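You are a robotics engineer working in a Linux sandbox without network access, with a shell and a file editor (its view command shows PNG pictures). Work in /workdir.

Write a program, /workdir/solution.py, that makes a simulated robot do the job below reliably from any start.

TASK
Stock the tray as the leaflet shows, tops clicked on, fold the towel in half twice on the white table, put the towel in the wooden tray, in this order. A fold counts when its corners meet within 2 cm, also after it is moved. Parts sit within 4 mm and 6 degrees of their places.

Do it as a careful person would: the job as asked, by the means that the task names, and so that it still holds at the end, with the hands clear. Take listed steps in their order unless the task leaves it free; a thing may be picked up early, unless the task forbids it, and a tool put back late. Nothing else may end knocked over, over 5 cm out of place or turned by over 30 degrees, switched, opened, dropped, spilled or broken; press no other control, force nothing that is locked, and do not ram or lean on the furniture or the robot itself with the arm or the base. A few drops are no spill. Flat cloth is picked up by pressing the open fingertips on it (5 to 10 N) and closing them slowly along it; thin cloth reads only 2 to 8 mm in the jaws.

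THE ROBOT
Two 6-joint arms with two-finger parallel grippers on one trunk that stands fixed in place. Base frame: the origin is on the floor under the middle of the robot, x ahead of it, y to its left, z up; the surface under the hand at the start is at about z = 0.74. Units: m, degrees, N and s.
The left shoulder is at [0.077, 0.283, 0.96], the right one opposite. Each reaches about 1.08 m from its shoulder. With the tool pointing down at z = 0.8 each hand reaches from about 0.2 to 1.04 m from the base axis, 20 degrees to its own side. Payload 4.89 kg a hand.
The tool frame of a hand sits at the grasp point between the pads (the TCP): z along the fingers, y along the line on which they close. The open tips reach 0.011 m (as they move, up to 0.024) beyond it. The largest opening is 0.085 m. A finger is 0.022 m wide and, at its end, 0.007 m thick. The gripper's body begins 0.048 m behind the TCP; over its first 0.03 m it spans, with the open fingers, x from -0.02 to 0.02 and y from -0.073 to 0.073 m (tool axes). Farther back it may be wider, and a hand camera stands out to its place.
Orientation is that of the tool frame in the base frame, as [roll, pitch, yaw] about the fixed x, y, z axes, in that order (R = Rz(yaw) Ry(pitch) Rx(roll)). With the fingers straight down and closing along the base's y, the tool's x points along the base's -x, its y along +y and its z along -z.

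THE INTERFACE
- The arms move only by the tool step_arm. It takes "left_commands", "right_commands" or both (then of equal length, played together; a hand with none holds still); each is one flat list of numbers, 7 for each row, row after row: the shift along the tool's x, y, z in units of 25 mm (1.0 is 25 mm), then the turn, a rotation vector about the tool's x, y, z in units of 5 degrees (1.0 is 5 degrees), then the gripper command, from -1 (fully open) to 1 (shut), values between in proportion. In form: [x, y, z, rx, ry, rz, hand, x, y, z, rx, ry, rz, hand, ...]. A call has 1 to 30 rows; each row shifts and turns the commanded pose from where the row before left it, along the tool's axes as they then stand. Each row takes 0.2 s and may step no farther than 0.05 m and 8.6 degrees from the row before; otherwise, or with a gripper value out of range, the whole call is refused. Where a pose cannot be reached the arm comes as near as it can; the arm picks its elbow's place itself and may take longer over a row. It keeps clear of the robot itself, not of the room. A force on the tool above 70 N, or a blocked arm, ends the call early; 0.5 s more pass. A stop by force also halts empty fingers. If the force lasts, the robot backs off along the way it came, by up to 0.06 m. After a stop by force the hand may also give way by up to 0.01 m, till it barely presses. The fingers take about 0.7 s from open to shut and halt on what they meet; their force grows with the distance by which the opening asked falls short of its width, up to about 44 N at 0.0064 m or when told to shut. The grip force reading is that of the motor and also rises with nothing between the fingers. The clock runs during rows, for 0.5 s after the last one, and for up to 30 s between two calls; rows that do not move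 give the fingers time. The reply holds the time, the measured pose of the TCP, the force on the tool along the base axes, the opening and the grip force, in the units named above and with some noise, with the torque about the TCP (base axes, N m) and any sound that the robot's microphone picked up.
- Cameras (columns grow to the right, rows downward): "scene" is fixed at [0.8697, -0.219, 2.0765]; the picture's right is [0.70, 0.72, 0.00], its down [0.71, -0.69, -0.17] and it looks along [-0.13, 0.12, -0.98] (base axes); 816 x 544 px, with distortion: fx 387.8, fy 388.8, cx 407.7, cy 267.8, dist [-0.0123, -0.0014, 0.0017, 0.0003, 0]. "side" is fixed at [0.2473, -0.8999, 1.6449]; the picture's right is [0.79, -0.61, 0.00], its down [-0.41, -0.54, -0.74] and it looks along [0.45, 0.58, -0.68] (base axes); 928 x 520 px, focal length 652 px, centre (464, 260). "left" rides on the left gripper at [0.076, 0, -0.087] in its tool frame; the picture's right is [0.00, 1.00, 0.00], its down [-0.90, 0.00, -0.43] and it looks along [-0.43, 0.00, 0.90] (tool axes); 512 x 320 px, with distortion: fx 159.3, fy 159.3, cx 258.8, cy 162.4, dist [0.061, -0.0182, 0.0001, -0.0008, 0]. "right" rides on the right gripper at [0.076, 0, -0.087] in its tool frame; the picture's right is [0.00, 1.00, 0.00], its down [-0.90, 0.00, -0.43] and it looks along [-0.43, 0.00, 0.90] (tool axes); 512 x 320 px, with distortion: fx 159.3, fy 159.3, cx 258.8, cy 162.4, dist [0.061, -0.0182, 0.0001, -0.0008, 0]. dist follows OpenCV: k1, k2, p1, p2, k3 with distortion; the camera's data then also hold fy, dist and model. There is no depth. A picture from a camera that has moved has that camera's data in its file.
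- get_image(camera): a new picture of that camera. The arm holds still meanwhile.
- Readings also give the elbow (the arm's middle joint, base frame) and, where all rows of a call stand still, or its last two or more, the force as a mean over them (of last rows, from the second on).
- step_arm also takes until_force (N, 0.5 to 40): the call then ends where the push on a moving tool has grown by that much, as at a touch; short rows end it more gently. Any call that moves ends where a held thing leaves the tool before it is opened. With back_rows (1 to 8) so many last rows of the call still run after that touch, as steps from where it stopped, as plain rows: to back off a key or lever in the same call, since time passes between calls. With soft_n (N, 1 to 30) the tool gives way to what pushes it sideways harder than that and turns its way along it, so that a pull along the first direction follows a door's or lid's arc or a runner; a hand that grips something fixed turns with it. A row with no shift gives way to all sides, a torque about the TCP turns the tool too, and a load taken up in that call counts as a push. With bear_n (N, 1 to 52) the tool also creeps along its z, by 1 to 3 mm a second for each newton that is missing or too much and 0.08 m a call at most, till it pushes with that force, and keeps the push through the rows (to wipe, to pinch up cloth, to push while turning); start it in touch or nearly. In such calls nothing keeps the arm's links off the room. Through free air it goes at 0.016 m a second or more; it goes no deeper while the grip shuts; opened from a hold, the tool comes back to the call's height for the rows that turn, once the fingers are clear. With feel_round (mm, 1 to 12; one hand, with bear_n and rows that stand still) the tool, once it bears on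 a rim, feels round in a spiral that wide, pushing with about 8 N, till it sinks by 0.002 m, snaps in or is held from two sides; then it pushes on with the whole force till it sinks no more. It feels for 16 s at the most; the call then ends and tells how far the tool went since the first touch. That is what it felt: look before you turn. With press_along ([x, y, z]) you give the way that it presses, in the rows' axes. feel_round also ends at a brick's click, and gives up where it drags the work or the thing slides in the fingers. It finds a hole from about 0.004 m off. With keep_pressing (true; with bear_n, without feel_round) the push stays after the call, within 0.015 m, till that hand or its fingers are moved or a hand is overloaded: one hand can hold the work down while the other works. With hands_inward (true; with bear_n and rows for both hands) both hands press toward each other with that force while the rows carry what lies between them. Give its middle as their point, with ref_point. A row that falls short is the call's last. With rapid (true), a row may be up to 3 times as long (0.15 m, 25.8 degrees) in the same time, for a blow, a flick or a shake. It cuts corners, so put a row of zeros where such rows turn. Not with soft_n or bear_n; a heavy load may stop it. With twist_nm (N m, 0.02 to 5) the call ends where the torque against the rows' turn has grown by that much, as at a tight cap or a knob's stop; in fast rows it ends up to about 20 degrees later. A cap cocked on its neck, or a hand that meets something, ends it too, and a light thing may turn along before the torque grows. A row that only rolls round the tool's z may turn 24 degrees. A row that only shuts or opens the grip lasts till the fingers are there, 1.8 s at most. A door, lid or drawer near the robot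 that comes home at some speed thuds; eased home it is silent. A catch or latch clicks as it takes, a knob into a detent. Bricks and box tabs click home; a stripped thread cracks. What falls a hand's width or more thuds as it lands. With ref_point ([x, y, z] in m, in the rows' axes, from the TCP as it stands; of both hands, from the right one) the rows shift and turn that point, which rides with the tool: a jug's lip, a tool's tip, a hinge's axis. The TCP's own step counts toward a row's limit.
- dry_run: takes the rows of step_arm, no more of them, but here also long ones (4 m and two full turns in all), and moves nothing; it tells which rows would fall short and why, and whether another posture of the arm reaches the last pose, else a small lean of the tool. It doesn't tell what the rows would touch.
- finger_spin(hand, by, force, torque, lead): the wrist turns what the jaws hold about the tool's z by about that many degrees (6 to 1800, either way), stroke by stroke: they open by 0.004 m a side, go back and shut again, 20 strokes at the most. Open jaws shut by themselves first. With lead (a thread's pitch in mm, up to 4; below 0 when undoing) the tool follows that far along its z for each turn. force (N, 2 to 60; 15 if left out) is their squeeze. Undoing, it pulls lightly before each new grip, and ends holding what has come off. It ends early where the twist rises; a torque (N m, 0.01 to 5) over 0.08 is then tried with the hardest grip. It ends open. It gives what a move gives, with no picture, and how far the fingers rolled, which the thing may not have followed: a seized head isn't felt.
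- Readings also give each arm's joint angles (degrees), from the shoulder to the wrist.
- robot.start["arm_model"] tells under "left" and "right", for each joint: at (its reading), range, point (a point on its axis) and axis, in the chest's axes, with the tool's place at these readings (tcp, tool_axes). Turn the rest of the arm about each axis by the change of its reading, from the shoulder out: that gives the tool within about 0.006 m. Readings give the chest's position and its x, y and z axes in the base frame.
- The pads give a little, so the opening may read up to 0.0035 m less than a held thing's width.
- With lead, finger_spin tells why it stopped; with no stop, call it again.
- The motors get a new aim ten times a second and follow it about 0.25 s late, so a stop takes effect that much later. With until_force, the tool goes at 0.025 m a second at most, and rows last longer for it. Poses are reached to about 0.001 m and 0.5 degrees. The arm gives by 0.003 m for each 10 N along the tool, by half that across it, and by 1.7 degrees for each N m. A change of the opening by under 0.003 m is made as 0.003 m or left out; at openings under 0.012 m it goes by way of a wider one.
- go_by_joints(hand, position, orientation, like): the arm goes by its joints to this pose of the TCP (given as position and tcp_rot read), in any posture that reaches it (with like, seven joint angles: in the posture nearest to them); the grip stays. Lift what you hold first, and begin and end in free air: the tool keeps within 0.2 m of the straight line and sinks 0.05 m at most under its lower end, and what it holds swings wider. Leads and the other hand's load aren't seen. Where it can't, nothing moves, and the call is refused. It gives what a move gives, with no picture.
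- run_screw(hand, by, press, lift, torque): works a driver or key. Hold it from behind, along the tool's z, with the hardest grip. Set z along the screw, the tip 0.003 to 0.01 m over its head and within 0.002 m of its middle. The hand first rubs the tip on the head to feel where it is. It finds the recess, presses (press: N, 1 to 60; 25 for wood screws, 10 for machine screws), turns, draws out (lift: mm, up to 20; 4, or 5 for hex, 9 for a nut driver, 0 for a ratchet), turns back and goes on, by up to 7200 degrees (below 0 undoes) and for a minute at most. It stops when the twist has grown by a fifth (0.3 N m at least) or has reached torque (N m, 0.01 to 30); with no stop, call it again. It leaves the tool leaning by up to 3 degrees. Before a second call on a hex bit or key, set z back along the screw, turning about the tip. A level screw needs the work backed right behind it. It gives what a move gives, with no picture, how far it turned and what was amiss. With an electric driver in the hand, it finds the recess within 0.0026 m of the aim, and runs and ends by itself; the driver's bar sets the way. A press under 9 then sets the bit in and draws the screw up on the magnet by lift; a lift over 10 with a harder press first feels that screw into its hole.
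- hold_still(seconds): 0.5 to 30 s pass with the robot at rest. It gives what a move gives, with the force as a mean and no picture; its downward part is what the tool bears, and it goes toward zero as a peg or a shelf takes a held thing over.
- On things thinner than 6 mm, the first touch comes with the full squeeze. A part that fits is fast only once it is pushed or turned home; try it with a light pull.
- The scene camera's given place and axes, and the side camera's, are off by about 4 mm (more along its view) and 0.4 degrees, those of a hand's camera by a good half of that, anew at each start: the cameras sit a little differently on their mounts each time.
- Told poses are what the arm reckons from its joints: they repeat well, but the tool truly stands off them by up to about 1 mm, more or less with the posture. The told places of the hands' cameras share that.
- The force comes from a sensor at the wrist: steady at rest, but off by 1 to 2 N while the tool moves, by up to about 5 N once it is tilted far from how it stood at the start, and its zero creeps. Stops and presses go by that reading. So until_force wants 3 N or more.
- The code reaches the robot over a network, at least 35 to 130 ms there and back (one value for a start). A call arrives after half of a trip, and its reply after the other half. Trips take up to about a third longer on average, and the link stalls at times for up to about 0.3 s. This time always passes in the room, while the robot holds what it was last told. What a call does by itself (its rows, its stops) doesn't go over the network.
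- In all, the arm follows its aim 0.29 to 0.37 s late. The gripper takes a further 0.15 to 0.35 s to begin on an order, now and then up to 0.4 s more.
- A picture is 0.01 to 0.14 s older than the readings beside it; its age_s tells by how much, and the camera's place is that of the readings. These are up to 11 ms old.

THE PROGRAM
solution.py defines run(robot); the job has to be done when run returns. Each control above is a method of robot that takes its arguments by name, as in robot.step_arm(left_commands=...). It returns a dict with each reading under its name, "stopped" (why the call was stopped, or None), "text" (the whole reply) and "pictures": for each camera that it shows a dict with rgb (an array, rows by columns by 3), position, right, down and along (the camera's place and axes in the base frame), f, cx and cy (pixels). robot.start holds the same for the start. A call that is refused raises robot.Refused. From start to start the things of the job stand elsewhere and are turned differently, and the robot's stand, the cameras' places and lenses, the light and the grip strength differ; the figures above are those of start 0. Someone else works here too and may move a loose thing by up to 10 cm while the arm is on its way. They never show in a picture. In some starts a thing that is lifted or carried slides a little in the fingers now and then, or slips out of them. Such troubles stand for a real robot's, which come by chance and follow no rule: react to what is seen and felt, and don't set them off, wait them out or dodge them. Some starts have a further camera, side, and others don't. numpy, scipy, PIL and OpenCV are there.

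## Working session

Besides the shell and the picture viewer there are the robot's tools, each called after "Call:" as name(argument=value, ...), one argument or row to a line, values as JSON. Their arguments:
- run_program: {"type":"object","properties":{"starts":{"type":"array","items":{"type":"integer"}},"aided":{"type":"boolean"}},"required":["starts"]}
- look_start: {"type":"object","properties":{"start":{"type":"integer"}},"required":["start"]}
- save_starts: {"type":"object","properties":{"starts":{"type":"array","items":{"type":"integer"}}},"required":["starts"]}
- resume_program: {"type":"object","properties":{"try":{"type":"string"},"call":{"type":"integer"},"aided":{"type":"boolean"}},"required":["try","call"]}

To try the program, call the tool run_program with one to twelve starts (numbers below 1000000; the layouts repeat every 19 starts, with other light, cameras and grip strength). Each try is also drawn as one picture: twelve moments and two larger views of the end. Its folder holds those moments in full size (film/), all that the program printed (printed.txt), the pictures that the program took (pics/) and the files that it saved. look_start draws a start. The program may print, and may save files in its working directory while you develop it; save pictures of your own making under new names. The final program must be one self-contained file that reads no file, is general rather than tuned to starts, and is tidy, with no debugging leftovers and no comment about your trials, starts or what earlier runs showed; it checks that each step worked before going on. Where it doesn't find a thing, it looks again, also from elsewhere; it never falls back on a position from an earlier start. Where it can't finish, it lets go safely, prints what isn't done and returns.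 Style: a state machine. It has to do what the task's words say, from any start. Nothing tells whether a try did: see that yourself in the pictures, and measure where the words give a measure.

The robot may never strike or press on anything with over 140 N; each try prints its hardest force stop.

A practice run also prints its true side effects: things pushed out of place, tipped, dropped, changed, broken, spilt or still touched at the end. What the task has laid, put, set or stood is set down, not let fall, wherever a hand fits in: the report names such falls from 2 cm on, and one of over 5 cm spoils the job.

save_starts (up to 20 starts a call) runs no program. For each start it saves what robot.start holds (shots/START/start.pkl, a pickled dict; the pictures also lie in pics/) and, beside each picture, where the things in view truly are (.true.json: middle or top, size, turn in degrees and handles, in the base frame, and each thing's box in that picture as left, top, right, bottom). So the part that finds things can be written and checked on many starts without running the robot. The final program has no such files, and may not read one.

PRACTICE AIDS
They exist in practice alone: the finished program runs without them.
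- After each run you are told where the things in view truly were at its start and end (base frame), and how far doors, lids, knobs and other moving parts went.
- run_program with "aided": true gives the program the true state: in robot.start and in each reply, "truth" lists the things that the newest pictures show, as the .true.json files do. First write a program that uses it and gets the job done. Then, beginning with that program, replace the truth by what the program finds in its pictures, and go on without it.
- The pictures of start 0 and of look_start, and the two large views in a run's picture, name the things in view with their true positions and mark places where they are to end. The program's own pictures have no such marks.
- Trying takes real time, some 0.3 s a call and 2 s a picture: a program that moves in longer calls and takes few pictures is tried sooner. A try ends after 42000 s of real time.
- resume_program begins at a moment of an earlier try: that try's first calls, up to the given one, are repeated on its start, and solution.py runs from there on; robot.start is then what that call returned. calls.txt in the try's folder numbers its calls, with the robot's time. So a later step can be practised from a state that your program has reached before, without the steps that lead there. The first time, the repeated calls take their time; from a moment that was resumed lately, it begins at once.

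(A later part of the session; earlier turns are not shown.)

```bash
cd /workdir; cat dev/src/f_cloth.py dev/src/h_stock.py dev/src/z_main.py
```

```text
# ---------------------------------------------------------------- seeing the towel

LONG, SHORT, CHECK = 0.44, 0.293, 0.0493
LONG_MARGINS, SHORT_MARGINS = (0.0075, 0.039), (0.015, 0.0305)     # from an edge to the first stripe along it
PATTERNS = [(a, b)[::order] for a in LONG_MARGINS for b in SHORT_MARGINS for order in (1, -1)]


def largest(mask, link):
    """The largest patch of a mask, its pieces linked over the kernel link."""
    count, labels, stats, _ = cv2.connectedComponentsWithStats(cv2.dilate(np.uint8(mask), link))
    return mask & (labels == 1 + stats[1:, cv2.CC_STAT_AREA].argmax()) if count > 1 else mask


def edge_ways(outward):
    """The ways out over the two edges of a corner that points toward this bearing."""
    return np.array([heading(outward + a)[:2] for a in (-45, 45)])


@dataclass
class Corner:
    point: np.ndarray
    pattern: tuple      # the margins at the edges to the right and to the left of the way in which it points
    flaw: float         # the area (mm2) on which the stripes are not as on a flat corner

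    @property
    def neat(self):
        return self.flaw < 50


class Cloth:
    """The towel as a view sees it lying round a point."""

    def __init__(self, view, point, reach=0.2):
        self.chart, self.z = Chart(point - reach, point + reach, 0.001), point[2]
        colours, self.seen = self.chart.draw(view, self.z)
        self.red = redness(colours) * self.seen
        stripes = largest(cv2.morphologyEx(np.uint8(self.red > 0.055), cv2.MORPH_OPEN, self.chart.disc(0.002)) > 0, self.chart.disc(0.004))
        smooth, ring = cv2.GaussianBlur(self.red, (0, 0), 1.2), cv2.circle(np.zeros((51, 51), np.uint8), (25, 25), 25, 1)
        _, _, stats, middles = cv2.connectedComponentsWithStats(np.uint8(stripes & (smooth > np.clip(1.7 * cv2.dilate(smooth, ring), 0.1, 0.33))))
        self.crossings = self.chart.low + middles[1:][stats[1:, cv2.CC_STAT_AREA] > 70, ::-1] * self.chart.step
        self.points = self.chart.xy[stripes]
        self.there = len(self.points) > 150

    def extreme(self, outward):
        """The red point that stands out farthest toward this bearing."""
        if not self.there:
            raise Trouble("the towel is not where it should be")
        return at(self.points[np.argsort(self.points @ heading(outward)[:2])[-12:]].mean(0), self.z)

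    def outline(self, outward):
        """The corner of all that is red, for cloth that lies about square to the table."""
        near = self.points[np.linalg.norm(self.points - self.extreme(outward)[:2], axis=1) < 0.065]
        signs = np.sign(heading(outward)[:2])
        return at(np.sort(near * signs, axis=0)[-10:].mean(0) * signs, self.z)

    def crossing(self, near):
        if not len(self.crossings):
            raise Trouble("the towel's checks are not to be seen")
        return self.crossings[np.linalg.norm(self.crossings - near, axis=1).argmin()]

    def fit(self, crossing, outward, pattern, border):
        """The corner of this pattern beyond a crossing. border: the width that is to be bare round it."""
        ways = edge_ways(outward)
        steps = np.array([crossing - self.crossing(crossing - CHECK * way) for way in ways]) / CHECK
        if np.linalg.norm(steps - ways, axis=1).max() > 0.5 or min(pattern) < 0:
            return Corner(self.extreme(outward), pattern, np.inf)
        point = crossing + pattern @ unit(steps)
        inside = np.stack(np.meshgrid(*[np.arange(-border, a + CHECK + 0.008, 0.001) for a in pattern]), -1)
        off = np.abs((inside - pattern + CHECK / 2) % CHECK - CHECK / 2).min(-1)
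        places = crossing + (pattern - inside) @ steps
        red, seen = self.chart.read(self.red, places), self.chart.read(self.seen, places) > 0.5
        stripe, bare = (off < 0.005) & (inside.min(-1) > 0.003), (off > 0.0115) | (inside.min(-1) < -0.003)
        wrong = stripe & seen & (red < 0.025) | bare & (red > 0.06)
        return Corner(at(point, self.z), pattern, np.count_nonzero(wrong))

    def corner(self, outward):
        """The corner of a single layer that points toward this bearing."""
        crossing = self.crossing(1000 * heading(outward)[:2])
        best = min((self.fit(crossing, outward, pattern, 0.02) for pattern in PATTERNS), key=lambda corner: corner.flaw)
        return best if best.neat else Corner(self.extreme(180 + (outward - 180) * 2 / 3), best.pattern, best.flaw)

    def stacked(self, outward):
        """The corner of several layers that points toward this bearing. Its stripes may be five times as flawed."""
        point, ways = self.outline(outward), edge_ways(outward)
        crossing = self.crossing(point[:2] - 0.037 * ways.sum(0))
        pattern = tuple(ways @ (point[:2] - crossing))
        corner = self.fit(crossing, outward, pattern, 0.02)
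        return Corner(point, pattern, corner.flaw / 5)

    def uppermost(self, outward, near, pattern):
        """The corner of the uppermost layer, which has this pattern and lies near that point."""
        return self.fit(self.crossing(near[:2] - pattern @ edge_ways(outward)), outward, pattern, 0.0)

    def skew(self, near):
        """By how many degrees the stripes near a point are turned from the base's axes."""
        close = self.crossings[np.linalg.norm(self.crossings - near[:2], axis=1) < 0.125] @ [1, 1j]
        steps = (close[:, None] - close).ravel()
        return np.degrees(np.angle(np.sum(steps[np.abs(np.abs(steps) - CHECK) < 0.006] ** 4))) / 4

    def flattened(self, outward, near, pattern):
        """Where a corner that droops or is held up near that point would lie flat, told from the crossings well inside it."""
        ways = edge_ways(outward + self.skew(near))
        inner = near[:2] - (np.array(pattern) + CHECK) @ ways
        close = self.crossings[np.linalg.norm(self.crossings - self.crossing(inner), axis=1) < 0.08]
        return near + at(np.median(((close - inner) @ ways.T + CHECK / 2) % CHECK - CHECK / 2, axis=0) @ ways, 0)

    def beyond(self, side, tip, pattern):
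        """How far the corner that is held at tip reaches beyond it, ahead and to the left, along the stripes."""
        axes = turn(UP, self.skew(tip))
        ahead = (self.flattened(45 * side, at(tip + [0.025, 0.015 * side, 0], self.z), pattern) - tip) @ axes[:, 0]
        along, across = ((self.points - tip[:2]) @ axes[:2, :2]).T
        return ahead, side * np.sort(side * across[(along > -0.1) & (along < -0.025)])[-20:].mean()


def hanging(view, top):
    """The rays to the stripes of the cloth that hangs from top, and where they pass its plumb line; None if it is not seen."""
    red = cv2.morphologyEx(np.uint8((redness(view.rgb / view.white) > 0.07) * view.free), cv2.MORPH_OPEN, np.ones((2, 2)))
    rays, ahead = view.rays(np.dstack(np.indices(red.shape, float)[::-1])), at(top - view.position, 0)
    points = view.position + rays * (ahead @ ahead / np.maximum(rays @ ahead, 1e-6))[..., None]
    cloth = largest((red > 0) & (np.linalg.norm((points - top)[..., :2], axis=-1) < 0.13) & (points[..., 2] > top[2] - 0.55), np.ones((25, 25)))
    return points[cloth] if np.count_nonzero(cloth) > 100 else None


def lowest_end(views, top):
    """Where the stripes of the cloth that hangs from top end, and how wide each view sees it just above."""
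    rows, ends, widths = list(0.05 * np.c_[np.eye(2), top[:2]]), [], []
    for view in views:
        points = hanging(view, top)
        if points is None:
            return None, []
        end = points[np.argsort(points[:, 2])[:15]].mean(0)
        across = unit(np.cross(UP, end - view.position))
        rows.append([*across[:2], across @ end])
        ends.append(end)
        widths.append(np.ptp(points[points[:, 2] < end[2] + 0.03] @ across))
    xy = np.linalg.lstsq(np.array(rows)[:, :2], np.array(rows)[:, 2], rcond=None)[0]
    heights = [v.position[2] + (end - v.position)[2] * apart(xy, v.position) / apart(end, v.position) for v, end in zip(views, ends)]
    return at(xy, np.median(heights)), widths


# ---------------------------------------------------------------- stocking the tray

RIM = {"pourer": 0.0105, "top": 0.009}        # how far above its seat a part meets the rim; 0.02 at the wells
STEPS = [("oil", 0), ("vinegar", 1), ("pourer", 0), ("pourer", 1), ("salt", 2), ("pepper", 3), ("top", 2), ("top", 3)]
SURVEY = {"left": [(-0.2, 0.46), (-0.02, 0.46), (0.13, 0.42), (0.13, 0.22), (-0.02, 0.2), (-0.2, 0.2), (-0.17, -0.08)],
          "right": [(-0.17, -0.5), (-0.15, -0.3), (-0.02, -0.08)]}


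class Stocker(ClothWorker):
    """The states that stock the tray. Each state is a method that returns the next one."""

    def __init__(self, robot):
        super().__init__(robot)
        self.steps, self.part, self.hand, self.clicks = list(STEPS), None, "left", 0
        self.uncovered, self.rubbed = False, False

    def overview(self):
        self.rig.move({hand: [PARKED[hand]] for hand in HANDS}, openings=dict.fromkeys(HANDS, OPEN))
        for camera in ["scene", "scene"] + ["side"] * ("side" in self.rig.robot.start["pictures"]):
            view = self.view(camera)
            clear, table = find_table(view)
            found = [find_block(view, table, TRAY, range(-30, 31, 3)), find_block(view, table, HOLDER, range(-90, 90, 10)),
                     find_leaflet(view, table)]
            if clear > 0.3 and min(score for score, _ in found) > 0.4:
                self.room = Room(table, *(place for _, place in found))
                return self.calibrate
        raise Trouble("the table, the tray, the holder or the leaflet is not to be seen")

    def calibrate(self):
        """Finds the tray exactly, and with it how each camera sits on its mount."""
        room, scene = self.room, self.view("scene")
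        wells = (room.well(1, 0) + room.well(2, 0)) / 2
        rights = [self.safe("right", wells + offset, tool(yaw, pitch)) for offset, yaw, pitch in (
            ([-0.02, 0, 0.89], 0, 0), ([-0.05, 0, 0.88], 0, 35), ([-0.04, 0.02, 0.9], -80, 0), ([-0.04, -0.02, 0.9], 80, 0))]
        views = {hand: [] for hand in HANDS}
        for k, offset in enumerate(SURVEY["left"]):
            goals = {"left": self.safe("left", at(room.table + offset, 0.96)), "right": rights[k] if k < 4 else PARKED["right"]}
            self.travel(OPEN, **goals)
            for hand in HANDS[:2 if k < 4 else 1]:
                views[hand].append(self.view(hand))
        first, shifts = views["right"][0], square(0.03, 0.0015)
        room.tray[:2] += shifts[first.agreement(tray_outline(room.tray, first), shifts).argmax(), :2]
        x, share = fit_outline(views["right"], tray_outline, np.r_[room.tray, np.zeros(6)], np.r_[0.01, 0.01, 2, MOUNT_SPREAD],
                               (7, 5, 3, 2, 2), mounted=True)
        if share < 0.6:
            raise Trouble("the tray's wells are not clearly seen")
        room.table, room.tray, self.mount["right"] = room.table + x[:2] - room.tray[:2], x[:3], x[3:]
        shifts = np.arange(-0.035, 0.035, 0.001)[:, None] * AHEAD
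        room.table = room.table + shifts[sum(view.agreement(table_outline(room.table), shifts) for view in views["left"]).argmax(), :2]
        x, _ = fit_outline(views["left"], lambda x, view: joined(table_outline(x), tray_outline(room.tray, view)),
                           np.r_[room.table, np.zeros(6)], np.r_[0.01, 0.01, MOUNT_SPREAD], (6, 4, 2.5, 2), mounted=True)
        room.table, self.mount["left"] = x[:2], x[2:]
        self.mount["scene"], _ = fit_outline([scene], lambda x, view: joined(table_outline(room.table), tray_outline(room.tray, view)),
                                             np.zeros(6), 2 * MOUNT_SPREAD, (7, 5, 3, 2), mounted=True)
        room.holder, room.leaflet = find_block(scene, room.table, HOLDER, range(-90, 90, 5))[1], find_leaflet(scene, room.table)[1]
        return self.inventory(views["left"] + views["right"][:1])

    def survey(self):
        """Looks over the whole table anew."""
        room, views = self.room, {hand: [] for hand in HANDS}
        room.done = STEPS[:len(STEPS) - len(self.steps)]
        for k in range(len(SURVEY["left"])):
            goals = {hand: self.safe(hand, at(room.table + offsets[k], 0.96)) for hand, offsets in SURVEY.items() if k < len(offsets)}
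            self.travel(OPEN, **{**PARKED, **goals})
            for hand in goals:
                views[hand].append(self.view(hand))
        room.tray = follow_tray(views["right"], room.tray)
        return self.inventory([room.bare(view) for view in views["left"] + views["right"]])

    def inventory(self, views):
        """Lists the towel and the parts that are still to be stocked; a doubtful one gets a close look."""
        room = self.room
        chart = Chart(room.table - TABLE / 2, room.table + TABLE / 2, 0.002)
        free = room.fixed_gap(chart.points(TABLE_Z + 0.01).reshape(-1, 3)).reshape(chart.xy.shape[:2]) > 0.002
        cloth = towel_mask(chart, views, TABLE_Z + 0.02)
        depth = cv2.distanceTransform(np.uint8(cloth), cv2.DIST_L2, 3)[::8, ::8] * chart.step
        tops = TABLE_Z + np.minimum(0.035 + depth[depth > 0], 0.07)
        room.towel, room.loose, spare = np.c_[chart.xy[::8, ::8][depth > 0], np.full(len(tops), 0.012), tops], [], {}
        for name in KINDS:
            wanted, allowed = sum(step[0] == name for step in self.steps), free.copy()
            for part in room.loose:
                allowed &= ~chart.near(part.middle(), {"pourer": 0.027, "salt": 0.038}.get(name, 0.033))
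            found = candidates(name, chart, views, allowed, room.ground, name in self.fallen) if wanted else []
            found.sort(key=lambda part: sum(apart(part.middle(), place) < 0.02 for place in self.missed))
            room.loose, spare[name] = room.loose + found[:wanted], found[wanted:wanted + 3]
        doubtful = [part for part in room.loose if part.score < part.kind.sure + 0.08]
        while doubtful:
            part = doubtful.pop(0)
            hand = "left" if part.foot[1] > room.table[1] - 0.1 else "right"
            if not self.examine(hand, part, self.rig.pose(hand)[1]):
                room.loose.remove(part)
                room.loose += spare[part.name][:1]
                doubtful += spare[part.name][:1]
                del spare[part.name][:1]
        return self.choose if len(room.loose) == len(self.steps) or self.uncovered else self.uncover

    def choose(self):
        """Decides which part comes next, and how it is got."""
        if not self.steps:
            return self.stocked
        room, name = self.room, self.steps[0][0]
        found = sorted((part for part in room.loose if part.name == name), key=lambda part: part.foot[1])
        bare = [part for part in found if part.lying and name != "pourer" or post_gap(at(part.middle(), TABLE_Z)[None], room.towel) > 0.012]
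        for self.part in bare:
            if self.part.foot[1] < room.table[1] + 0.3 and room.final_grasp(self.part):
                return self.pick
            for self.hand in HANDS:
                if room.plain_grasp(self.hand, self.part, tool()):
                    return self.fetch
        if bare:
            return self.make_room
        if found or name in self.fallen:
            return self.uncover
        self.fallen.add(name)
        raise Trouble(f"no {name} is to be seen")

    def make_room(self):
        """Sets aside the neighbour of a part that can't be taken."""
        for part in sorted(self.room.loose, key=lambda part: apart(part.middle(), self.part.middle()))[1:]:
            for self.hand in HANDS:
                if apart(part.middle(), self.part.middle()) < 0.16 and self.room.plain_grasp(self.hand, part, tool()):
                    self.part = part
                    return self.fetch
        return self.drag

    def drag(self):
        """Draws a part that lies too near a wall into the open, under shut fingertips."""
        rig, room, part = self.rig, self.room, self.part
        middle, top = part.middle(), part.posts()[:, 3].max()
        way = max(0.03 * circle(16), key=lambda way: min(room.fixed_gap(middle[None] + way)[0], post_gap(middle[None] + way, room.posts(part))[0]))
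        for hand, pitch, yaw in product(HANDS[::-1], (0, 20), sorted(range(-150, 151, 30), key=abs)):
            pose = pinching(middle, top, yaw, pitch, 0.0)
            goal = pose[0] + way, pose[1]
            if not (part.upright and part.name != "top") and room.clearance(hand, [pose, goal], hand_spheres(0.0), target=part) > 0.002:
                self.travel(0.0, **{hand: raised(pose, 0.03)})
                self.lower(hand, pose)
                rig.press(hand, 3, 1.6)
                rig.shift(hand, way, pace=0.1, bear_n=3, press_along=(-pose[1][2]).tolist())
                rig.shift(hand, 0.05 * UP)
                return self.survey
        raise Trouble(f"there is no room to take the {part.name}")

    def uncover(self):
        """Moves the towel to the freest place, for it may hide a part or lie against one."""
        self.uncovered = True
        room, hand = self.room, self.pinch_up()
        spots = Chart(room.table + [-0.24, -0.04], room.table + [0.14, 0.48], 0.02).points(TABLE_Z + 0.012).reshape(-1, 3)
        spots = spots[[bool(posture(hand, leaning(hand, at(spot, 1.33)))) for spot in spots]]
        self.lay_heap(hand, spots[room.free_gap(spots).argmax()])
        return self.survey

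    def seize(self, hand, plan):
        """Looks at the chosen part once more and takes it by the grasp that plan gives. Returns whether there was one."""
        part = self.part
        grasp = plan(part)
        if not self.examine(hand, part, grasp.pose[1], 0.06):
            raise Trouble(f"the {part.name} is not where it was")
        self.check_others(hand, part)
        grasp = plan(part)
        if grasp:
            self.take(hand, part, grasp)
        return grasp is not None

    def fetch(self):
        """Takes a part that the right hand can't fit from where it is."""
        hand, like = self.hand, tool(azimuth(self.hand, self.part.foot))
        if not self.seize(hand, lambda part: self.room.plain_grasp(hand, part, like)):
            return self.choose
        return self.hand_over if self.part.upright or self.part.lying else self.turn_over

    def passing(self, giver, posts):
        """The giver's pose in which its top faces the other hand, and that hand's orientation; both are reached straight from their posts."""
        held, taker, spheres = self.held[giver], OTHER[giver], hand_spheres(0.064)
        tilt = turn(LEFT, -np.degrees(np.arctan2(held.axes[0, 2], held.axes[2, 2])))
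        for ahead, z, y, yaw, pitch, roll, sign in product((0.1, 0.05, 0.16), (1.02, 1.08, 1.14), (0.0, 0.1, -0.1), (65, 75, 55), (70, 50),
                                                           range(0, 360, 45), (1, -1)):
            axes, point = tool(-yaw * SIDE[giver], pitch) @ turn(UP, roll), at([max(self.spot(ahead)[0], 0.52), y], z)
            pose, R = (point - axes @ tilt @ held.foot, axes @ tilt), axes @ turn([1, sign, 0], 180)
            ways = {giver: [pose], taker: [(point - back * R[:, 2], R) for back in (0.1, 0.02)]}
            if all(posture(hand, way[-1], 22) for hand, way in ways.items()) \
                    and all(self.room.clearance(hand, sweep([posts[hand]] + way, 24), spheres, 22) > 0.02 for hand, way in ways.items()):
                return pose, R
        raise Trouble("there is no room to pass the top on")

    def turn_over(self):
        """Passes a top that lay on its head to the other hand, which takes it the right way up."""
        rig, giver, taker = self.rig, self.hand, OTHER[self.hand]
        posts = {hand: leaning(hand, self.spot(0.12, 0.26 * SIDE[hand] - 0.06, 0.28)) for hand in HANDS}
        pose, R = self.passing(giver, posts)
        part = self.held[giver].moved(ORIGIN, pose)
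        width, tips = part.kind.width, part.kind.tips
        there, ready = ((part.point(tips) - (tip_reach(width) + back) * R[:, 2], R) for back in (0.0, 0.08))
        self.travel(**{giver: posts[giver]})
        self.follow({taker: self.way(taker, posts[taker])}, {taker: width + 0.022})
        self.follow({giver: [pose], taker: [ready]}, {})
        passed = not rig.go(taker, there, pace=0.15, until_force=6, rest=1) and self.has(giver)
        if passed:
            self.shut_on(taker, part, Grasp(pinching(part.foot, TABLE_Z + tips, azimuth(taker, posts[taker][0]), 0, width), width, width + 0.022))
            self.let_go(giver)
        self.follow({giver: [posts[giver]], taker: [ready, posts[taker]]}, {})
        if not passed:
            raise Trouble("the top could not be passed on")
        self.travel(**{giver: PARKED[giver]})
        self.hand = taker
        return self.hand_over

    def hand_over(self):
        self.set_down(self.hand)
        return self.choose

    def set_down(self, hand):
        """Sets the held part down in a free place, turned as the right hand needs it."""
        room, (p, R) = self.room, self.taken[hand].pose
        part = self.held[hand].moved(ORIGIN, (p, R))
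        spots = Chart(room.table + [-0.24, -0.12], room.table + [-0.02, 0.2], 0.02).points(TABLE_Z + 0.012).reshape(-1, 3)
        for spot in spots[np.argsort(0.1 * spots[:, 1] + 0.05 * spots[:, 0] - np.minimum(room.free_gap(spots), 0.08))][:40]:
            for T in (turn(UP, a) for a in sorted(range(-165, 181, 15), key=abs)):
                pose = at(spot, TABLE_Z) + T @ (p - room.ground(part.middle())), T @ R
                there = part.moved((p, R), pose)
                if room.clearance(hand, [raised(pose, 0.012), raised(pose, 0.12)], hand_spheres(part.kind.width + 0.016)) > 0.012 \
                        and (there.upright or abs(bearing(there.axes[:, 2])) < 80) and room.final_grasp(there):
                    self.travel(**{hand: raised(pose, 0.02)})
                    self.lower(hand, pose)
                    if not self.has(hand):
                        raise Trouble(f"the {part.name} slipped from the jaws")
                    self.let_go(hand)
                    room.loose.append(there)
                    return
        raise Trouble("no free place to set a part down")

    def pick(self):
        return self.fit if self.seize("right", self.room.final_grasp) else self.choose

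    def seat(self):
        """Where the foot of the next part belongs."""
        return self.room.seated(self.steps[0]).foot

    def fit(self):
        """Puts the held part in its well or on its bearer."""
        rig, held, name = self.rig, self.held["right"], self.steps[0][0]
        pitch, rim = np.degrees(np.arctan2(-held.axes[0, 2], -held.axes[2, 2])), RIM.get(name, 0.02)
        R = tool(self.room.tray[2] + (0 if abs(pitch) > 25 else 90), pitch)
        self.travel(right=(self.seat() - R @ held.foot + (rim + 0.02) * UP, R))
        self.clicks = rig.clicks
        for _ in range(3):
            pose = self.seat() - R @ held.foot, R
            rig.go("right", raised(pose, rim + 0.009), pace=0.2, rest=1)
            early = self.lower("right", pose)
            if abs(pitch) < 25 or early < 0.004 or abs(early - rim) < 0.0025 or not self.has("right"):
                break
            held.foot[2] += (early - rim) / np.cos(np.radians(pitch))       # it has slid along the fingers and met the rim
            rig.shift("right", 0.012 * UP)
        self.rubbed = name != "pourer" and early > 0.6 * rim and self.has("right")
        if self.rubbed:
            rig.press("right", 8, 1.0, feel_round=4)
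        for force in {"pourer": (20, 35, 48), "top": (20,)}.get(name, ()):
            if rig.clicks == self.clicks and self.has("right"):
                rig.press("right", force, 2.4)
                rig.settle(["right"], 1)
        down = -0.012 < rig.pose("right")[0][2] - pose[0][2] < {"pourer": 0.006, "top": 0.003}.get(name, 0.011)
        if not self.has("right") or not down and rig.clicks == self.clicks:
            rig.go("right", raised(pose, rim + 0.02), pace=0.3)
            raise Trouble(f"the {name} did not go into its place")
        self.let_go("right")
        return self.check

    def check(self):
        """A cruet or shaker has to be seen in its well; a top or pourer has to have clicked."""
        part = self.room.seated(self.steps[0])
        self.room.done = STEPS[:len(STEPS) - len(self.steps) + 1]
        if not ((self.rig.clicks > self.clicks or self.press_home(part)) if part.name in SEAT else self.in_well(part)):
            self.fallen.add(part.name)
            raise Trouble(f"the {part.name} is not fast in its place")
        self.steps.pop(0)
        return self.survey if self.rubbed else self.choose

    def in_well(self, part):
        self.travel(0.06, right=self.room.lookout("right", part.point(part.kind.telling), tool(90), 0.06))
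        view = self.view("right")
        view, sure = (view.tinted(TINTS[part.name]), 0.15) if part.name in TINTS else (view, 0.35)
        return best_pose([view], part.name, [(part.foot, part.axes)], square(0.004, 0.001)).score > sure

    def press_home(self, part):
        """Presses on a top, or on a pourer's collar, with the fingertips. Returns whether it clicks."""
        rig, (opening, height) = self.rig, (0.0095, 0.021) if part.name == "pourer" else (0.0, TOP.height)
        pose = part.point(height + tip_reach(opening)), tool(self.room.tray[2] + 90)
        rig.shift("right", 0.02 * UP)
        rig.go("right", raised(pose, 0.05), opening=opening, rest=3)
        rig.go("right", raised(pose, 0.014), pace=0.2)
        if -0.004 < self.lower("right", pose) < (0.012 if part.name == "pourer" else 0.006):
            for force in (30, 42, 52):
                if rig.clicks == self.clicks:
                    rig.press("right", force, 2.4)
        rig.shift("right", 0.05 * UP)
        return rig.clicks > self.clicks

    def recover(self):
        """Frees the hands before the table is looked over again. A part that was lost over its place is sought there first."""
        following = self.survey
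        self.rig.settle(HANDS)
        for hand in HANDS:
            if self.has(hand):
                self.set_down(hand)
            elif self.held[hand]:
                part, self.held[hand] = self.held[hand].moved(ORIGIN, self.rig.pose(hand)), None
                self.fallen.add(part.name)
                if apart(part.foot, self.seat()) < 0.015:
                    self.clicks, following = self.rig.clicks, self.check
        return following


# ---------------------------------------------------------------- the whole job

PATIENCE = 14       # troubles borne in the stocking, and as many again with the towel


class Job(Folder):
    def run(self):
        state, troubles, rounds = self.overview, Counter(), Counter()
        while state:
            try:
                rounds[state.__name__] += 1
                if rounds[state.__name__] > {"uncover": 4, "make_room": 8}.get(state.__name__, 80):
                    raise Trouble(f"{state.__name__} does not help")
                state = state()
            except (Trouble, self.rig.robot.Refused) as trouble:
                print(trouble)
                troubles[bool(self.steps)] += 1
                if troubles[bool(self.steps)] > PATIENCE:
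                    return self.give_up()
                state = self.regroup if not self.steps else self.overview if state in (self.overview, self.calibrate) else self.recover

    def give_up(self):
        """Lets go safely and tells what is not done."""
        undone = [f"the {name} for well {well + 1}" for name, well in self.steps] + ["a fold of the towel"] * (2 - self.folds)
        print("Not done: " + ", ".join(undone + ["the towel in the tray"]))
        for hand in HANDS if self.room else ():
            try:
                if self.has(hand):
                    self.set_down(hand)
                elif self.holds(hand):
                    self.lay_heap(hand, self.spot(0.2))
                self.travel(OPEN, **{hand: PARKED[hand]})
            except (Trouble, self.rig.robot.Refused) as trouble:
                print(trouble)


def run(robot):
    Job(robot).run()
```

```bash
cd /workdir; cat dev/src/a_geometry.py dev/src/e_worker.py
```

```text
import copy
import re
from collections import Counter
from dataclasses import dataclass
from itertools import product

import cv2
import numpy as np
from scipy.ndimage import gaussian_filter1d
from scipy.optimize import least_squares
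from scipy.sparse import coo_matrix, csgraph
from scipy.spatial import cKDTree
from scipy.spatial.transform import Rotation, Slerp

HANDS = ("left", "right")
SIDE = {"left": 1.0, "right": -1.0}
OTHER = {"left": "right", "right": "left"}
AHEAD, LEFT, UP = np.eye(3)
OPEN = 0.085
CAMERA = np.array([0.076, 0.0, -0.087])
CAMERA_AXES = np.array([[0.0, 1.0, 0.0], [-0.902, 0.0, -0.431], [-0.431, 0.0, 0.902]])
MOUNT_SPREAD = np.array([0.003, 0.003, 0.006, 0.005, 0.005, 0.005])

TABLE, TABLE_Z = np.array([0.70, 1.20]), 0.74
TRAY, TRAY_TOP, TRAY_FLOOR = np.array([0.28, 0.284]), 0.766, 0.746
WELLS = np.array([[0.102, 0.066 * k, 0.0] for k in (1.5, 0.5, -0.5, -1.5)])
HOLLOW, HOLLOW_MIDDLE = np.array([0.198, 0.27]), np.array([-0.034, 0.0, 0.0])
HOLDER = np.array([0.10, 0.044])


class Trouble(Exception):
    """A step did not turn out as it should."""


# ---------------------------------------------------------------- geometry

def unit(v):
    v = np.asarray(v, float)
    return v / (np.linalg.norm(v, axis=-1, keepdims=True) + 1e-12)


def heading(deg):
    return np.array([np.cos(np.radians(deg)), np.sin(np.radians(deg)), 0.0])


def bearing(v):
    return np.degrees(np.arctan2(v[1], v[0]))


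def turn(axis, deg):
    return Rotation.from_rotvec(unit(axis) * np.radians(deg)).as_matrix()


def tool(yaw=0.0, pitch=0.0):
    """Fingers down and closing along y, swung forward by pitch, then turned by yaw."""
    return turn(UP, yaw) @ turn([0, 1, 0], -pitch) @ np.diag([-1.0, 1.0, -1.0])


def at(xy, z):
    return np.array([xy[0], xy[1], z], float)


def apart(a, b):
    """The level distance between two points."""
    return float(np.hypot(a[0] - b[0], a[1] - b[1]))


def raised(pose, by):
    return pose[0] + by * UP, pose[1]


def angle_between(a, b):
    return np.degrees(np.arccos(np.clip((np.sum(a * b) - 1) / 2, -1, 1)))


def frame(axis):
    """A rotation whose z is the given axis."""
    z = unit(axis)
    x = unit(np.cross([0, 1, 0] if abs(z[1]) < 0.9 else [1, 0, 0], z))
    return np.c_[x, np.cross(z, x), z]


def circle(count):
    a = np.linspace(0, 2 * np.pi, count, endpoint=False)
    return np.c_[np.cos(a), np.sin(a), 0 * a]


def square(reach, step):
    a = np.arange(-reach, reach + step / 2, step)
    return np.stack(np.meshgrid(a, a, [0.0]), -1).reshape(-1, 3)


def ramp(value, low, high):
    return np.clip((value - low) / (high - low), 0, 1)


def effort(a, b):
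    """The number of full-speed rows between two poses."""
    return max(np.linalg.norm(b[0] - a[0]) / 0.048, angle_between(a[1], b[1]) / 8.3)


def length(poses):
    return sum(effort(a, b) for a, b in zip(poses, poses[1:]))


def sweep(poses, count):
    """count poses, evenly spaced in effort, from just after the first pose to the last."""
    marks = np.cumsum([0.0] + [effort(a, b) + 1e-6 for a, b in zip(poses, poses[1:])])
    ts = np.minimum(np.linspace(0, marks[-1], count + 1)[1:], marks[-1])
    places = np.array([np.interp(ts, marks, column) for column in np.array([p for p, _ in poses]).T]).T
    return list(zip(places, Slerp(marks, Rotation.from_matrix([R for _, R in poses]))(ts).as_matrix()))


# ---------------------------------------------------------------- the arms

def azimuth(hand, p):
    """The direction in which the arm lies when its hand hangs over p."""
    d = np.array(p[:2]) - [0.06, 0.42 * SIDE[hand]]
    return bearing(d) + SIDE[hand] * np.degrees(np.arcsin(0.134 / max(np.linalg.norm(d), 0.2)))


def posture(hand, pose, bend=16, fold=148):
    """The wrist's roll and the places of the elbow and the wrist joints; None if the pose is out of easy reach."""
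    (p, R), side = pose, SIDE[hand]
    base, flange = np.array([0.06, 0.42 * side, 0.96]), p - 0.242 * R[:, 2]
    out = heading(azimuth(hand, flange))
    across = np.array([-out[1], out[0], 0.0])
    if apart(flange, base) < 0.2 or abs(R[:, 2] @ across) > 0.95:
        return None
    link = unit(np.cross(R[:, 2], across))
    wrist = flange - 0.1 * link
    x, z = (wrist - base) @ out, wrist[2] - base[2]
    elbow = np.arccos(np.clip((x * x + z * z - 0.425 ** 2 - 0.392 ** 2) / (2 * 0.425 * 0.392), -1, 1))
    shoulder = np.arctan2(x, z) - np.arctan2(0.392 * np.sin(elbow), 0.425 + 0.392 * np.cos(elbow))
    nod = np.degrees(shoulder + elbow + np.arctan2(link[2], link @ out))
    roll = np.degrees(np.arctan2(R[:, 1] @ link, -R[:, 0] @ link))
    if not (bend < np.degrees(elbow) < fold and shoulder > -0.6 and -50 < nod < 255 and abs(roll) < 173 - bend / 2):
        return None
    return roll, np.array([base + 0.425 * (np.sin(shoulder) * out + np.cos(shoulder) * UP),
                           wrist + 0.127 * side * across, wrist, flange])


def leaning(hand, p, yaw=None):
    """The pose at p with the fingers down, or leaning outward just enough to be reached."""
    out = azimuth(hand, p)
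    for lean in range(0, 91, 3):
        pose = np.array(p, float), turn(heading(out - 90), lean) @ tool(out if yaw is None else yaw)
        if posture(hand, pose, 26):
            break
    return pose


def within(hand, pose):
    """The pose, drawn in or pushed out just enough to be reached."""
    out = heading(azimuth(hand, pose[0]))
    shifted = [(pose[0] + d * out, pose[1]) for d in sorted(np.arange(-20, 11) / 100, key=abs)]
    return next((pose for pose in shifted if posture(hand, pose, 14)), pose)


def tip_reach(opening):
    """How far the fingertips stand beyond the tool's origin."""
    return 0.025 - 0.014 * (opening / OPEN) ** 2.4


def hand_spheres(opening):
    """The fingers (first 18), the gripper's body, its camera and the wrist, as x, y, z, radius in tool axes."""
    tip, half = tip_reach(opening), opening / 2
    finger = [(x, half + 0.004, tip - d, 0.0045) for x in (-0.0075, 0, 0.0075) for d in (0.0045, 0.012)]
    finger += [(x, half + 0.006, tip - 0.022, 0.007) for x in (-0.005, 0.005)] + [(0, half + 0.009, tip - 0.035, 0.011)]
    knuckle = [(0, half + 0.014, tip - 0.049, 0.014), (0, 0.032 + 0.5 * half, -0.052, 0.02), (0, 0.045, -0.075, 0.022)]
    body = [(0, 0, -0.068, 0.021), (0, 0, -0.105, 0.042), (0, 0, -0.15, 0.045), (0, 0, -0.2, 0.05),
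            (0.082, 0, -0.098, 0.028), (0.05, 0, -0.12, 0.015), (-0.048, 0, -0.13, 0.022)]
    return np.array([(x, s * y, z, r) for x, y, z, r in finger + knuckle for s in (-1, 1)] + body)


def carried(spheres, pose):
    return np.c_[spheres[:, :3] @ pose[1].T + pose[0], spheres[:, 3]]


def arm_spheres(hand, pose):
    """The forearm and the wrist; none if the pose is out of reach."""
    arm = posture(hand, pose, 0)
    joints = np.vstack([np.linspace(*arm[1][:2], 6), arm[1][2:]]) if arm else np.zeros((0, 3))
    return np.c_[joints, np.full(len(joints), 0.062)]


def whole_arm(hand, pose):
    return np.vstack([arm_spheres(hand, pose), carried(hand_spheres(OPEN)[18:], pose)])


def between(a, b):
    """The least gap between two sets of spheres."""
    return (np.linalg.norm(a[:, None, :3] - b[:, :3], axis=-1) - a[:, 3:] - b[:, 3]).min(initial=1.0)


class Rig:
    """Moves the hands through poses given in the base frame."""

    def __init__(self, robot):
        self.robot, self.reply = robot, robot.start
        self.opening = {hand: OPEN if self.width(hand) > 0.08 else 0.0 for hand in HANDS}
        self.clicks, self.emptied = 0, set()

    def pose(self, hand):
        R = Rotation.from_euler("xyz", self.reply[hand + "_tcp_rot"], degrees=True).as_matrix()
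        return np.array(self.reply[hand + "_position"], float), R

    def width(self, hand):
        return self.reply[hand + "_width"]

    def listen(self, reply):
        self.clicks += bool(re.search("heard.*(click|snap)", reply["text"]))
        return reply

    def rows(self, hand, path, widths):
        return [[*R0.T @ (p - p0) / 0.025, *Rotation.from_matrix(R0.T @ R).as_rotvec(degrees=True) / 5, np.clip(1 - 2 * w / OPEN, -1, 1)]
                for (p0, R0), (p, R), w in zip([self.pose(hand)] + path, path, widths)]

    def reaches(self, stages):
        """Whether both open hands can go through these stages, each a pose for either hand."""
        rows = {hand: self.rows(hand, [stage[hand] for stage in stages], [OPEN] * len(stages)) for hand in HANDS}
        return "fall short" not in self.robot.dry_run(**{hand + "_commands": np.ravel(r).tolist() for hand, r in rows.items()})["text"]

    def play(self, paths, openings=None, **options):
        """Runs one pose a row for each hand in paths. Returns why it was stopped, or None."""
        widths = {hand: np.broadcast_to((openings or {}).get(hand, self.opening[hand]), len(path)) for hand, path in paths.items()}
        rows = {hand: self.rows(hand, path, widths[hand]) for hand, path in paths.items()}
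        for k in range(0, max(map(len, rows.values())), 30):
            commands = {hand + "_commands": np.ravel(r[k:k + 30]).tolist() for hand, r in rows.items()}
            self.reply = self.listen(self.robot.step_arm(**commands, **options))
            self.opening.update({hand: float(w[:k + 30][-1]) for hand, w in widths.items()})
            self.emptied |= set(re.findall(r"(\w+) hand\): the held thing left", self.reply["text"]))
            self.emptied -= {hand for hand in HANDS if self.opening[hand]}
            if self.reply["stopped"] or "out of reach" in self.reply["text"]:
                return self.reply["stopped"] or "out of reach"
        return None

    def move(self, goals, pace=1.0, openings=None, rest=0, **options):
        """goals: for each hand the poses to pass through. pace: the share of the top speed."""
        ways = {hand: [self.pose(hand)] + list(poses) for hand, poses in goals.items()}
        count = int(max(map(length, ways.values())) / pace) + 1
        return self.play({hand: sweep(way, count) + way[-1:] * rest for hand, way in ways.items()}, openings, **options)

    def go(self, hand, *poses, opening=None, **options):
        return self.move({hand: poses}, openings=None if opening is None else {hand: opening}, **options)

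    def shift(self, hand, by, **options):
        p, R = self.pose(hand)
        return self.go(hand, (p + by, R), **options)

    def settle(self, hands, rows=3):
        return self.play({hand: [self.pose(hand)] * rows for hand in hands})

    def grip(self, hand, opening, rows=1, **options):
        widths = np.linspace(min(self.width(hand), OPEN), opening, rows + 1)[1:]
        return self.play({hand: [self.pose(hand)] * rows}, {hand: widths}, **options)

    def press(self, hand, force, seconds, **options):
        """Bears straight down with this force."""
        pose = self.pose(hand)
        return self.play({hand: [pose] * round(seconds / 0.2)}, bear_n=force, press_along=(-pose[1][2]).tolist(), **options)

    def picture(self, camera):
        return self.listen(self.robot.get_image(camera=camera))["pictures"][camera]


# ---------------------------------------------------------------- looking, going, taking and setting down

ORIGIN = np.zeros(3), np.eye(3)


class Worker:
    def __init__(self, robot):
        self.rig, self.room = Rig(robot), None
        self.mount = {camera: np.zeros(6) for camera in ("left", "right", "scene", "side")}
        self.held, self.taken = dict.fromkeys(HANDS), {}
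        self.fallen, self.strayed, self.missed = set(), set(), []

    def view(self, camera):
        view = View(self.rig.picture(camera), self.mount[camera])
        for hand in HANDS:
            pose, spheres = self.rig.pose(hand), hand_spheres(min(self.rig.width(hand), OPEN))
            view.hide(carried(spheres[:-5] if hand == camera else spheres, pose) + [0, 0, 0, 0.002])
            if hand != camera:
                view.hide(arm_spheres(hand, pose) + [0, 0, 0, 0.008])
        return view

    def bulk(self, hand, opening=0.0):
        """The spheres of a hand with what it holds, or with all the room between its fingers, in tool axes."""
        width = min(max(self.rig.width(hand), opening), OPEN)
        inner = [self.held[hand].spheres()] if self.held[hand] else [hand_spheres(share * width)[:18] for share in (0, 0.33, 0.66)]
        return np.vstack([hand_spheres(width)] + inner)

    def way(self, hand, goal, opening=0.0):
        plan = self.room.low_way if self.held[hand] else self.room.way
        return plan(hand, self.rig.pose(hand), goal, self.bulk(hand, opening))

    def travel(self, opening=None, **goals):
        """Takes the named hands to their poses over whatever is in the way; an idle hand makes room first."""
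        ways = {hand: self.way(hand, goal, opening or 0.0) for hand, goal in goals.items()}
        for hand, way in ways.items():
            idle, there = OTHER[hand], whole_arm(OTHER[hand], self.rig.pose(OTHER[hand]))
            if idle not in goals and goals[hand] is not PARKED[hand] and effort(self.rig.pose(idle), PARKED[idle]) > 0.5 \
                    and min(between(whole_arm(hand, pose), there) for pose in sweep(way, 12)) < 0.1:
                self.travel(**{idle: PARKED[idle]})
        openings = {}
        for hand in ways if opening is not None else ():
            if opening > self.rig.opening[hand] and ways[hand][0][0][2] > self.rig.pose(hand)[0][2] + 0.01:
                self.rig.go(hand, ways[hand].pop(0))
            openings[hand] = opening
        self.follow(ways, openings)

    def follow(self, ways, openings):
        def short():
            return max(np.linalg.norm(self.rig.pose(hand)[0] - way[-1][0]) for hand, way in ways.items())

        stopped = self.rig.move(ways, 0.45 if any(self.held[hand] for hand in ways) else 1.0, openings, rest=1)
        if not stopped and short() > 0.002:
            stopped = self.rig.settle(ways)
        if stopped or short() > 0.012:
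            raise Trouble(f"a hand did not get where it should ({stopped})")

    def safe(self, hand, p, R=None):
        """The pose at p, raised till it is well clear of everything."""
        for rise in np.arange(0, 0.2, 0.02):
            pose = leaning(hand, p + rise * UP, 0) if R is None else (p + rise * UP, R)
            if self.room.clearance(hand, [pose], hand_spheres(OPEN)) > 0.025:
                return pose
        return PARKED[hand]

    def examine(self, hand, part, like, opening=OPEN):
        """Looks at a part from close above and corrects its pose. Returns whether it is there."""
        room, misses = self.room, 0
        for _ in range(4):
            point = part.point(part.kind.telling) if part.upright or part.name == "pourer" else part.middle()
            distance = 0.17 if part.lying and part.name != "pourer" else 0.125
            self.travel(opening, **{hand: room.lookout(hand, point, like, opening, distance + 0.02 * misses)})
            view = room.bare(self.view(hand)) if part.name in self.fallen else self.view(hand)
            if part.name == "pourer":
                chart = Chart(point - 0.045, point + 0.045, 0.001)
                plug = chart.peaks(likeness("pourer", chart, view)[0] * chart.near(point, 0.025))[0][1]
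                seen = fit_part([view], "pourer", resting("pourer", room.ground(plug)), 0.0048)
            else:
                seen = fit_part([view], part.name, resting(part.name, room.ground(point), part.name in self.fallen), 0.02)
            if seen.score < part.kind.sure:
                if misses:
                    return False
                like, misses = turn(UP, -50 * SIDE[hand]) @ like, 1
                continue
            off = apart(seen.foot, part.foot)
            part.foot, part.axes, part.score = seen.foot, seen.axes, seen.score
            if off < (0.005 if part.name in self.fallen else 0.015):
                break
        return True

    def check_others(self, hand, target):
        """The other loose parts have to be where they were, for a load is carried low between them."""
        views = [self.view(hand), self.view("scene")]
        for part in self.room.loose:
            seeing = [view for view, reach in zip(views, (0.35, np.inf))
                      if apart(view.position, part.foot) < reach and view.sees(part.middle() + 0.025 * circle(6)).all()]
            scores = [best_pose([view], part.name, [(part.foot, part.axes)], square(0.008, 0.002)).score for view in seeing]
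            if part is not target and part.name not in self.strayed and max(scores, default=1) < part.kind.sure - 0.17:
                self.strayed.add(part.name)
                raise Trouble(f"the {part.name} has been moved")

    def has(self, hand):
        """Whether the hand still holds its part."""
        return self.held[hand] is not None and self.rig.width(hand) > self.taken[hand].width / 2

    def lower(self, hand, pose):
        """Goes down to a pose, slowly at the end, till something bears. Returns how far above the pose that was."""
        if not self.rig.go(hand, raised(pose, 0.004), pace=0.1, until_force=5):
            self.rig.go(hand, raised(pose, -0.009), pace=0.03, until_force=4)
        return self.rig.pose(hand)[0][2] - pose[0][2]

    def shut_on(self, hand, part, grasp):
        """Shuts the jaws on a part and notes how it sits in them."""
        self.rig.grip(hand, 0.0)
        if not grasp.width - 0.0055 < self.rig.width(hand) < grasp.width + 0.003:
            self.missed.append(part.middle())
            self.rig.grip(hand, grasp.opening)
            raise Trouble(f"the {part.name} is not in the jaws")
        held = part.moved(self.rig.pose(hand), ORIGIN)
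        self.held[hand] = Part(part.name, held.foot * [1, 0, 1], frame(held.axes[:, 2] * [1, 0, 1]))
        self.taken[hand] = grasp

    def take(self, hand, part, grasp):
        self.travel(grasp.opening, **{hand: raised(grasp.pose, part.posts()[:, 3].max() + 0.04 - grasp.pose[0][2])})
        if self.rig.go(hand, grasp.pose, pace=0.1, until_force=6, rest=1):
            self.rig.shift(hand, 0.05 * UP)
            raise Trouble(f"the fingers met something on the way to the {part.name}")
        self.shut_on(hand, part, grasp)
        self.room.loose.remove(part)
        self.rig.shift(hand, 0.01 * UP, pace=0.15)

    def let_go(self, hand):
        """Opens the hand a little and draws it back along its fingers, till they are clear of the part."""
        depth = tip_reach(0) + 0.012 - self.held[hand].spheres()[:, 2].min()
        self.rig.grip(hand, self.rig.width(hand) + 0.016, rows=3)
        self.held[hand] = None
        self.rig.shift(hand, -depth * self.rig.pose(hand)[1][:, 2], pace=0.4)
```

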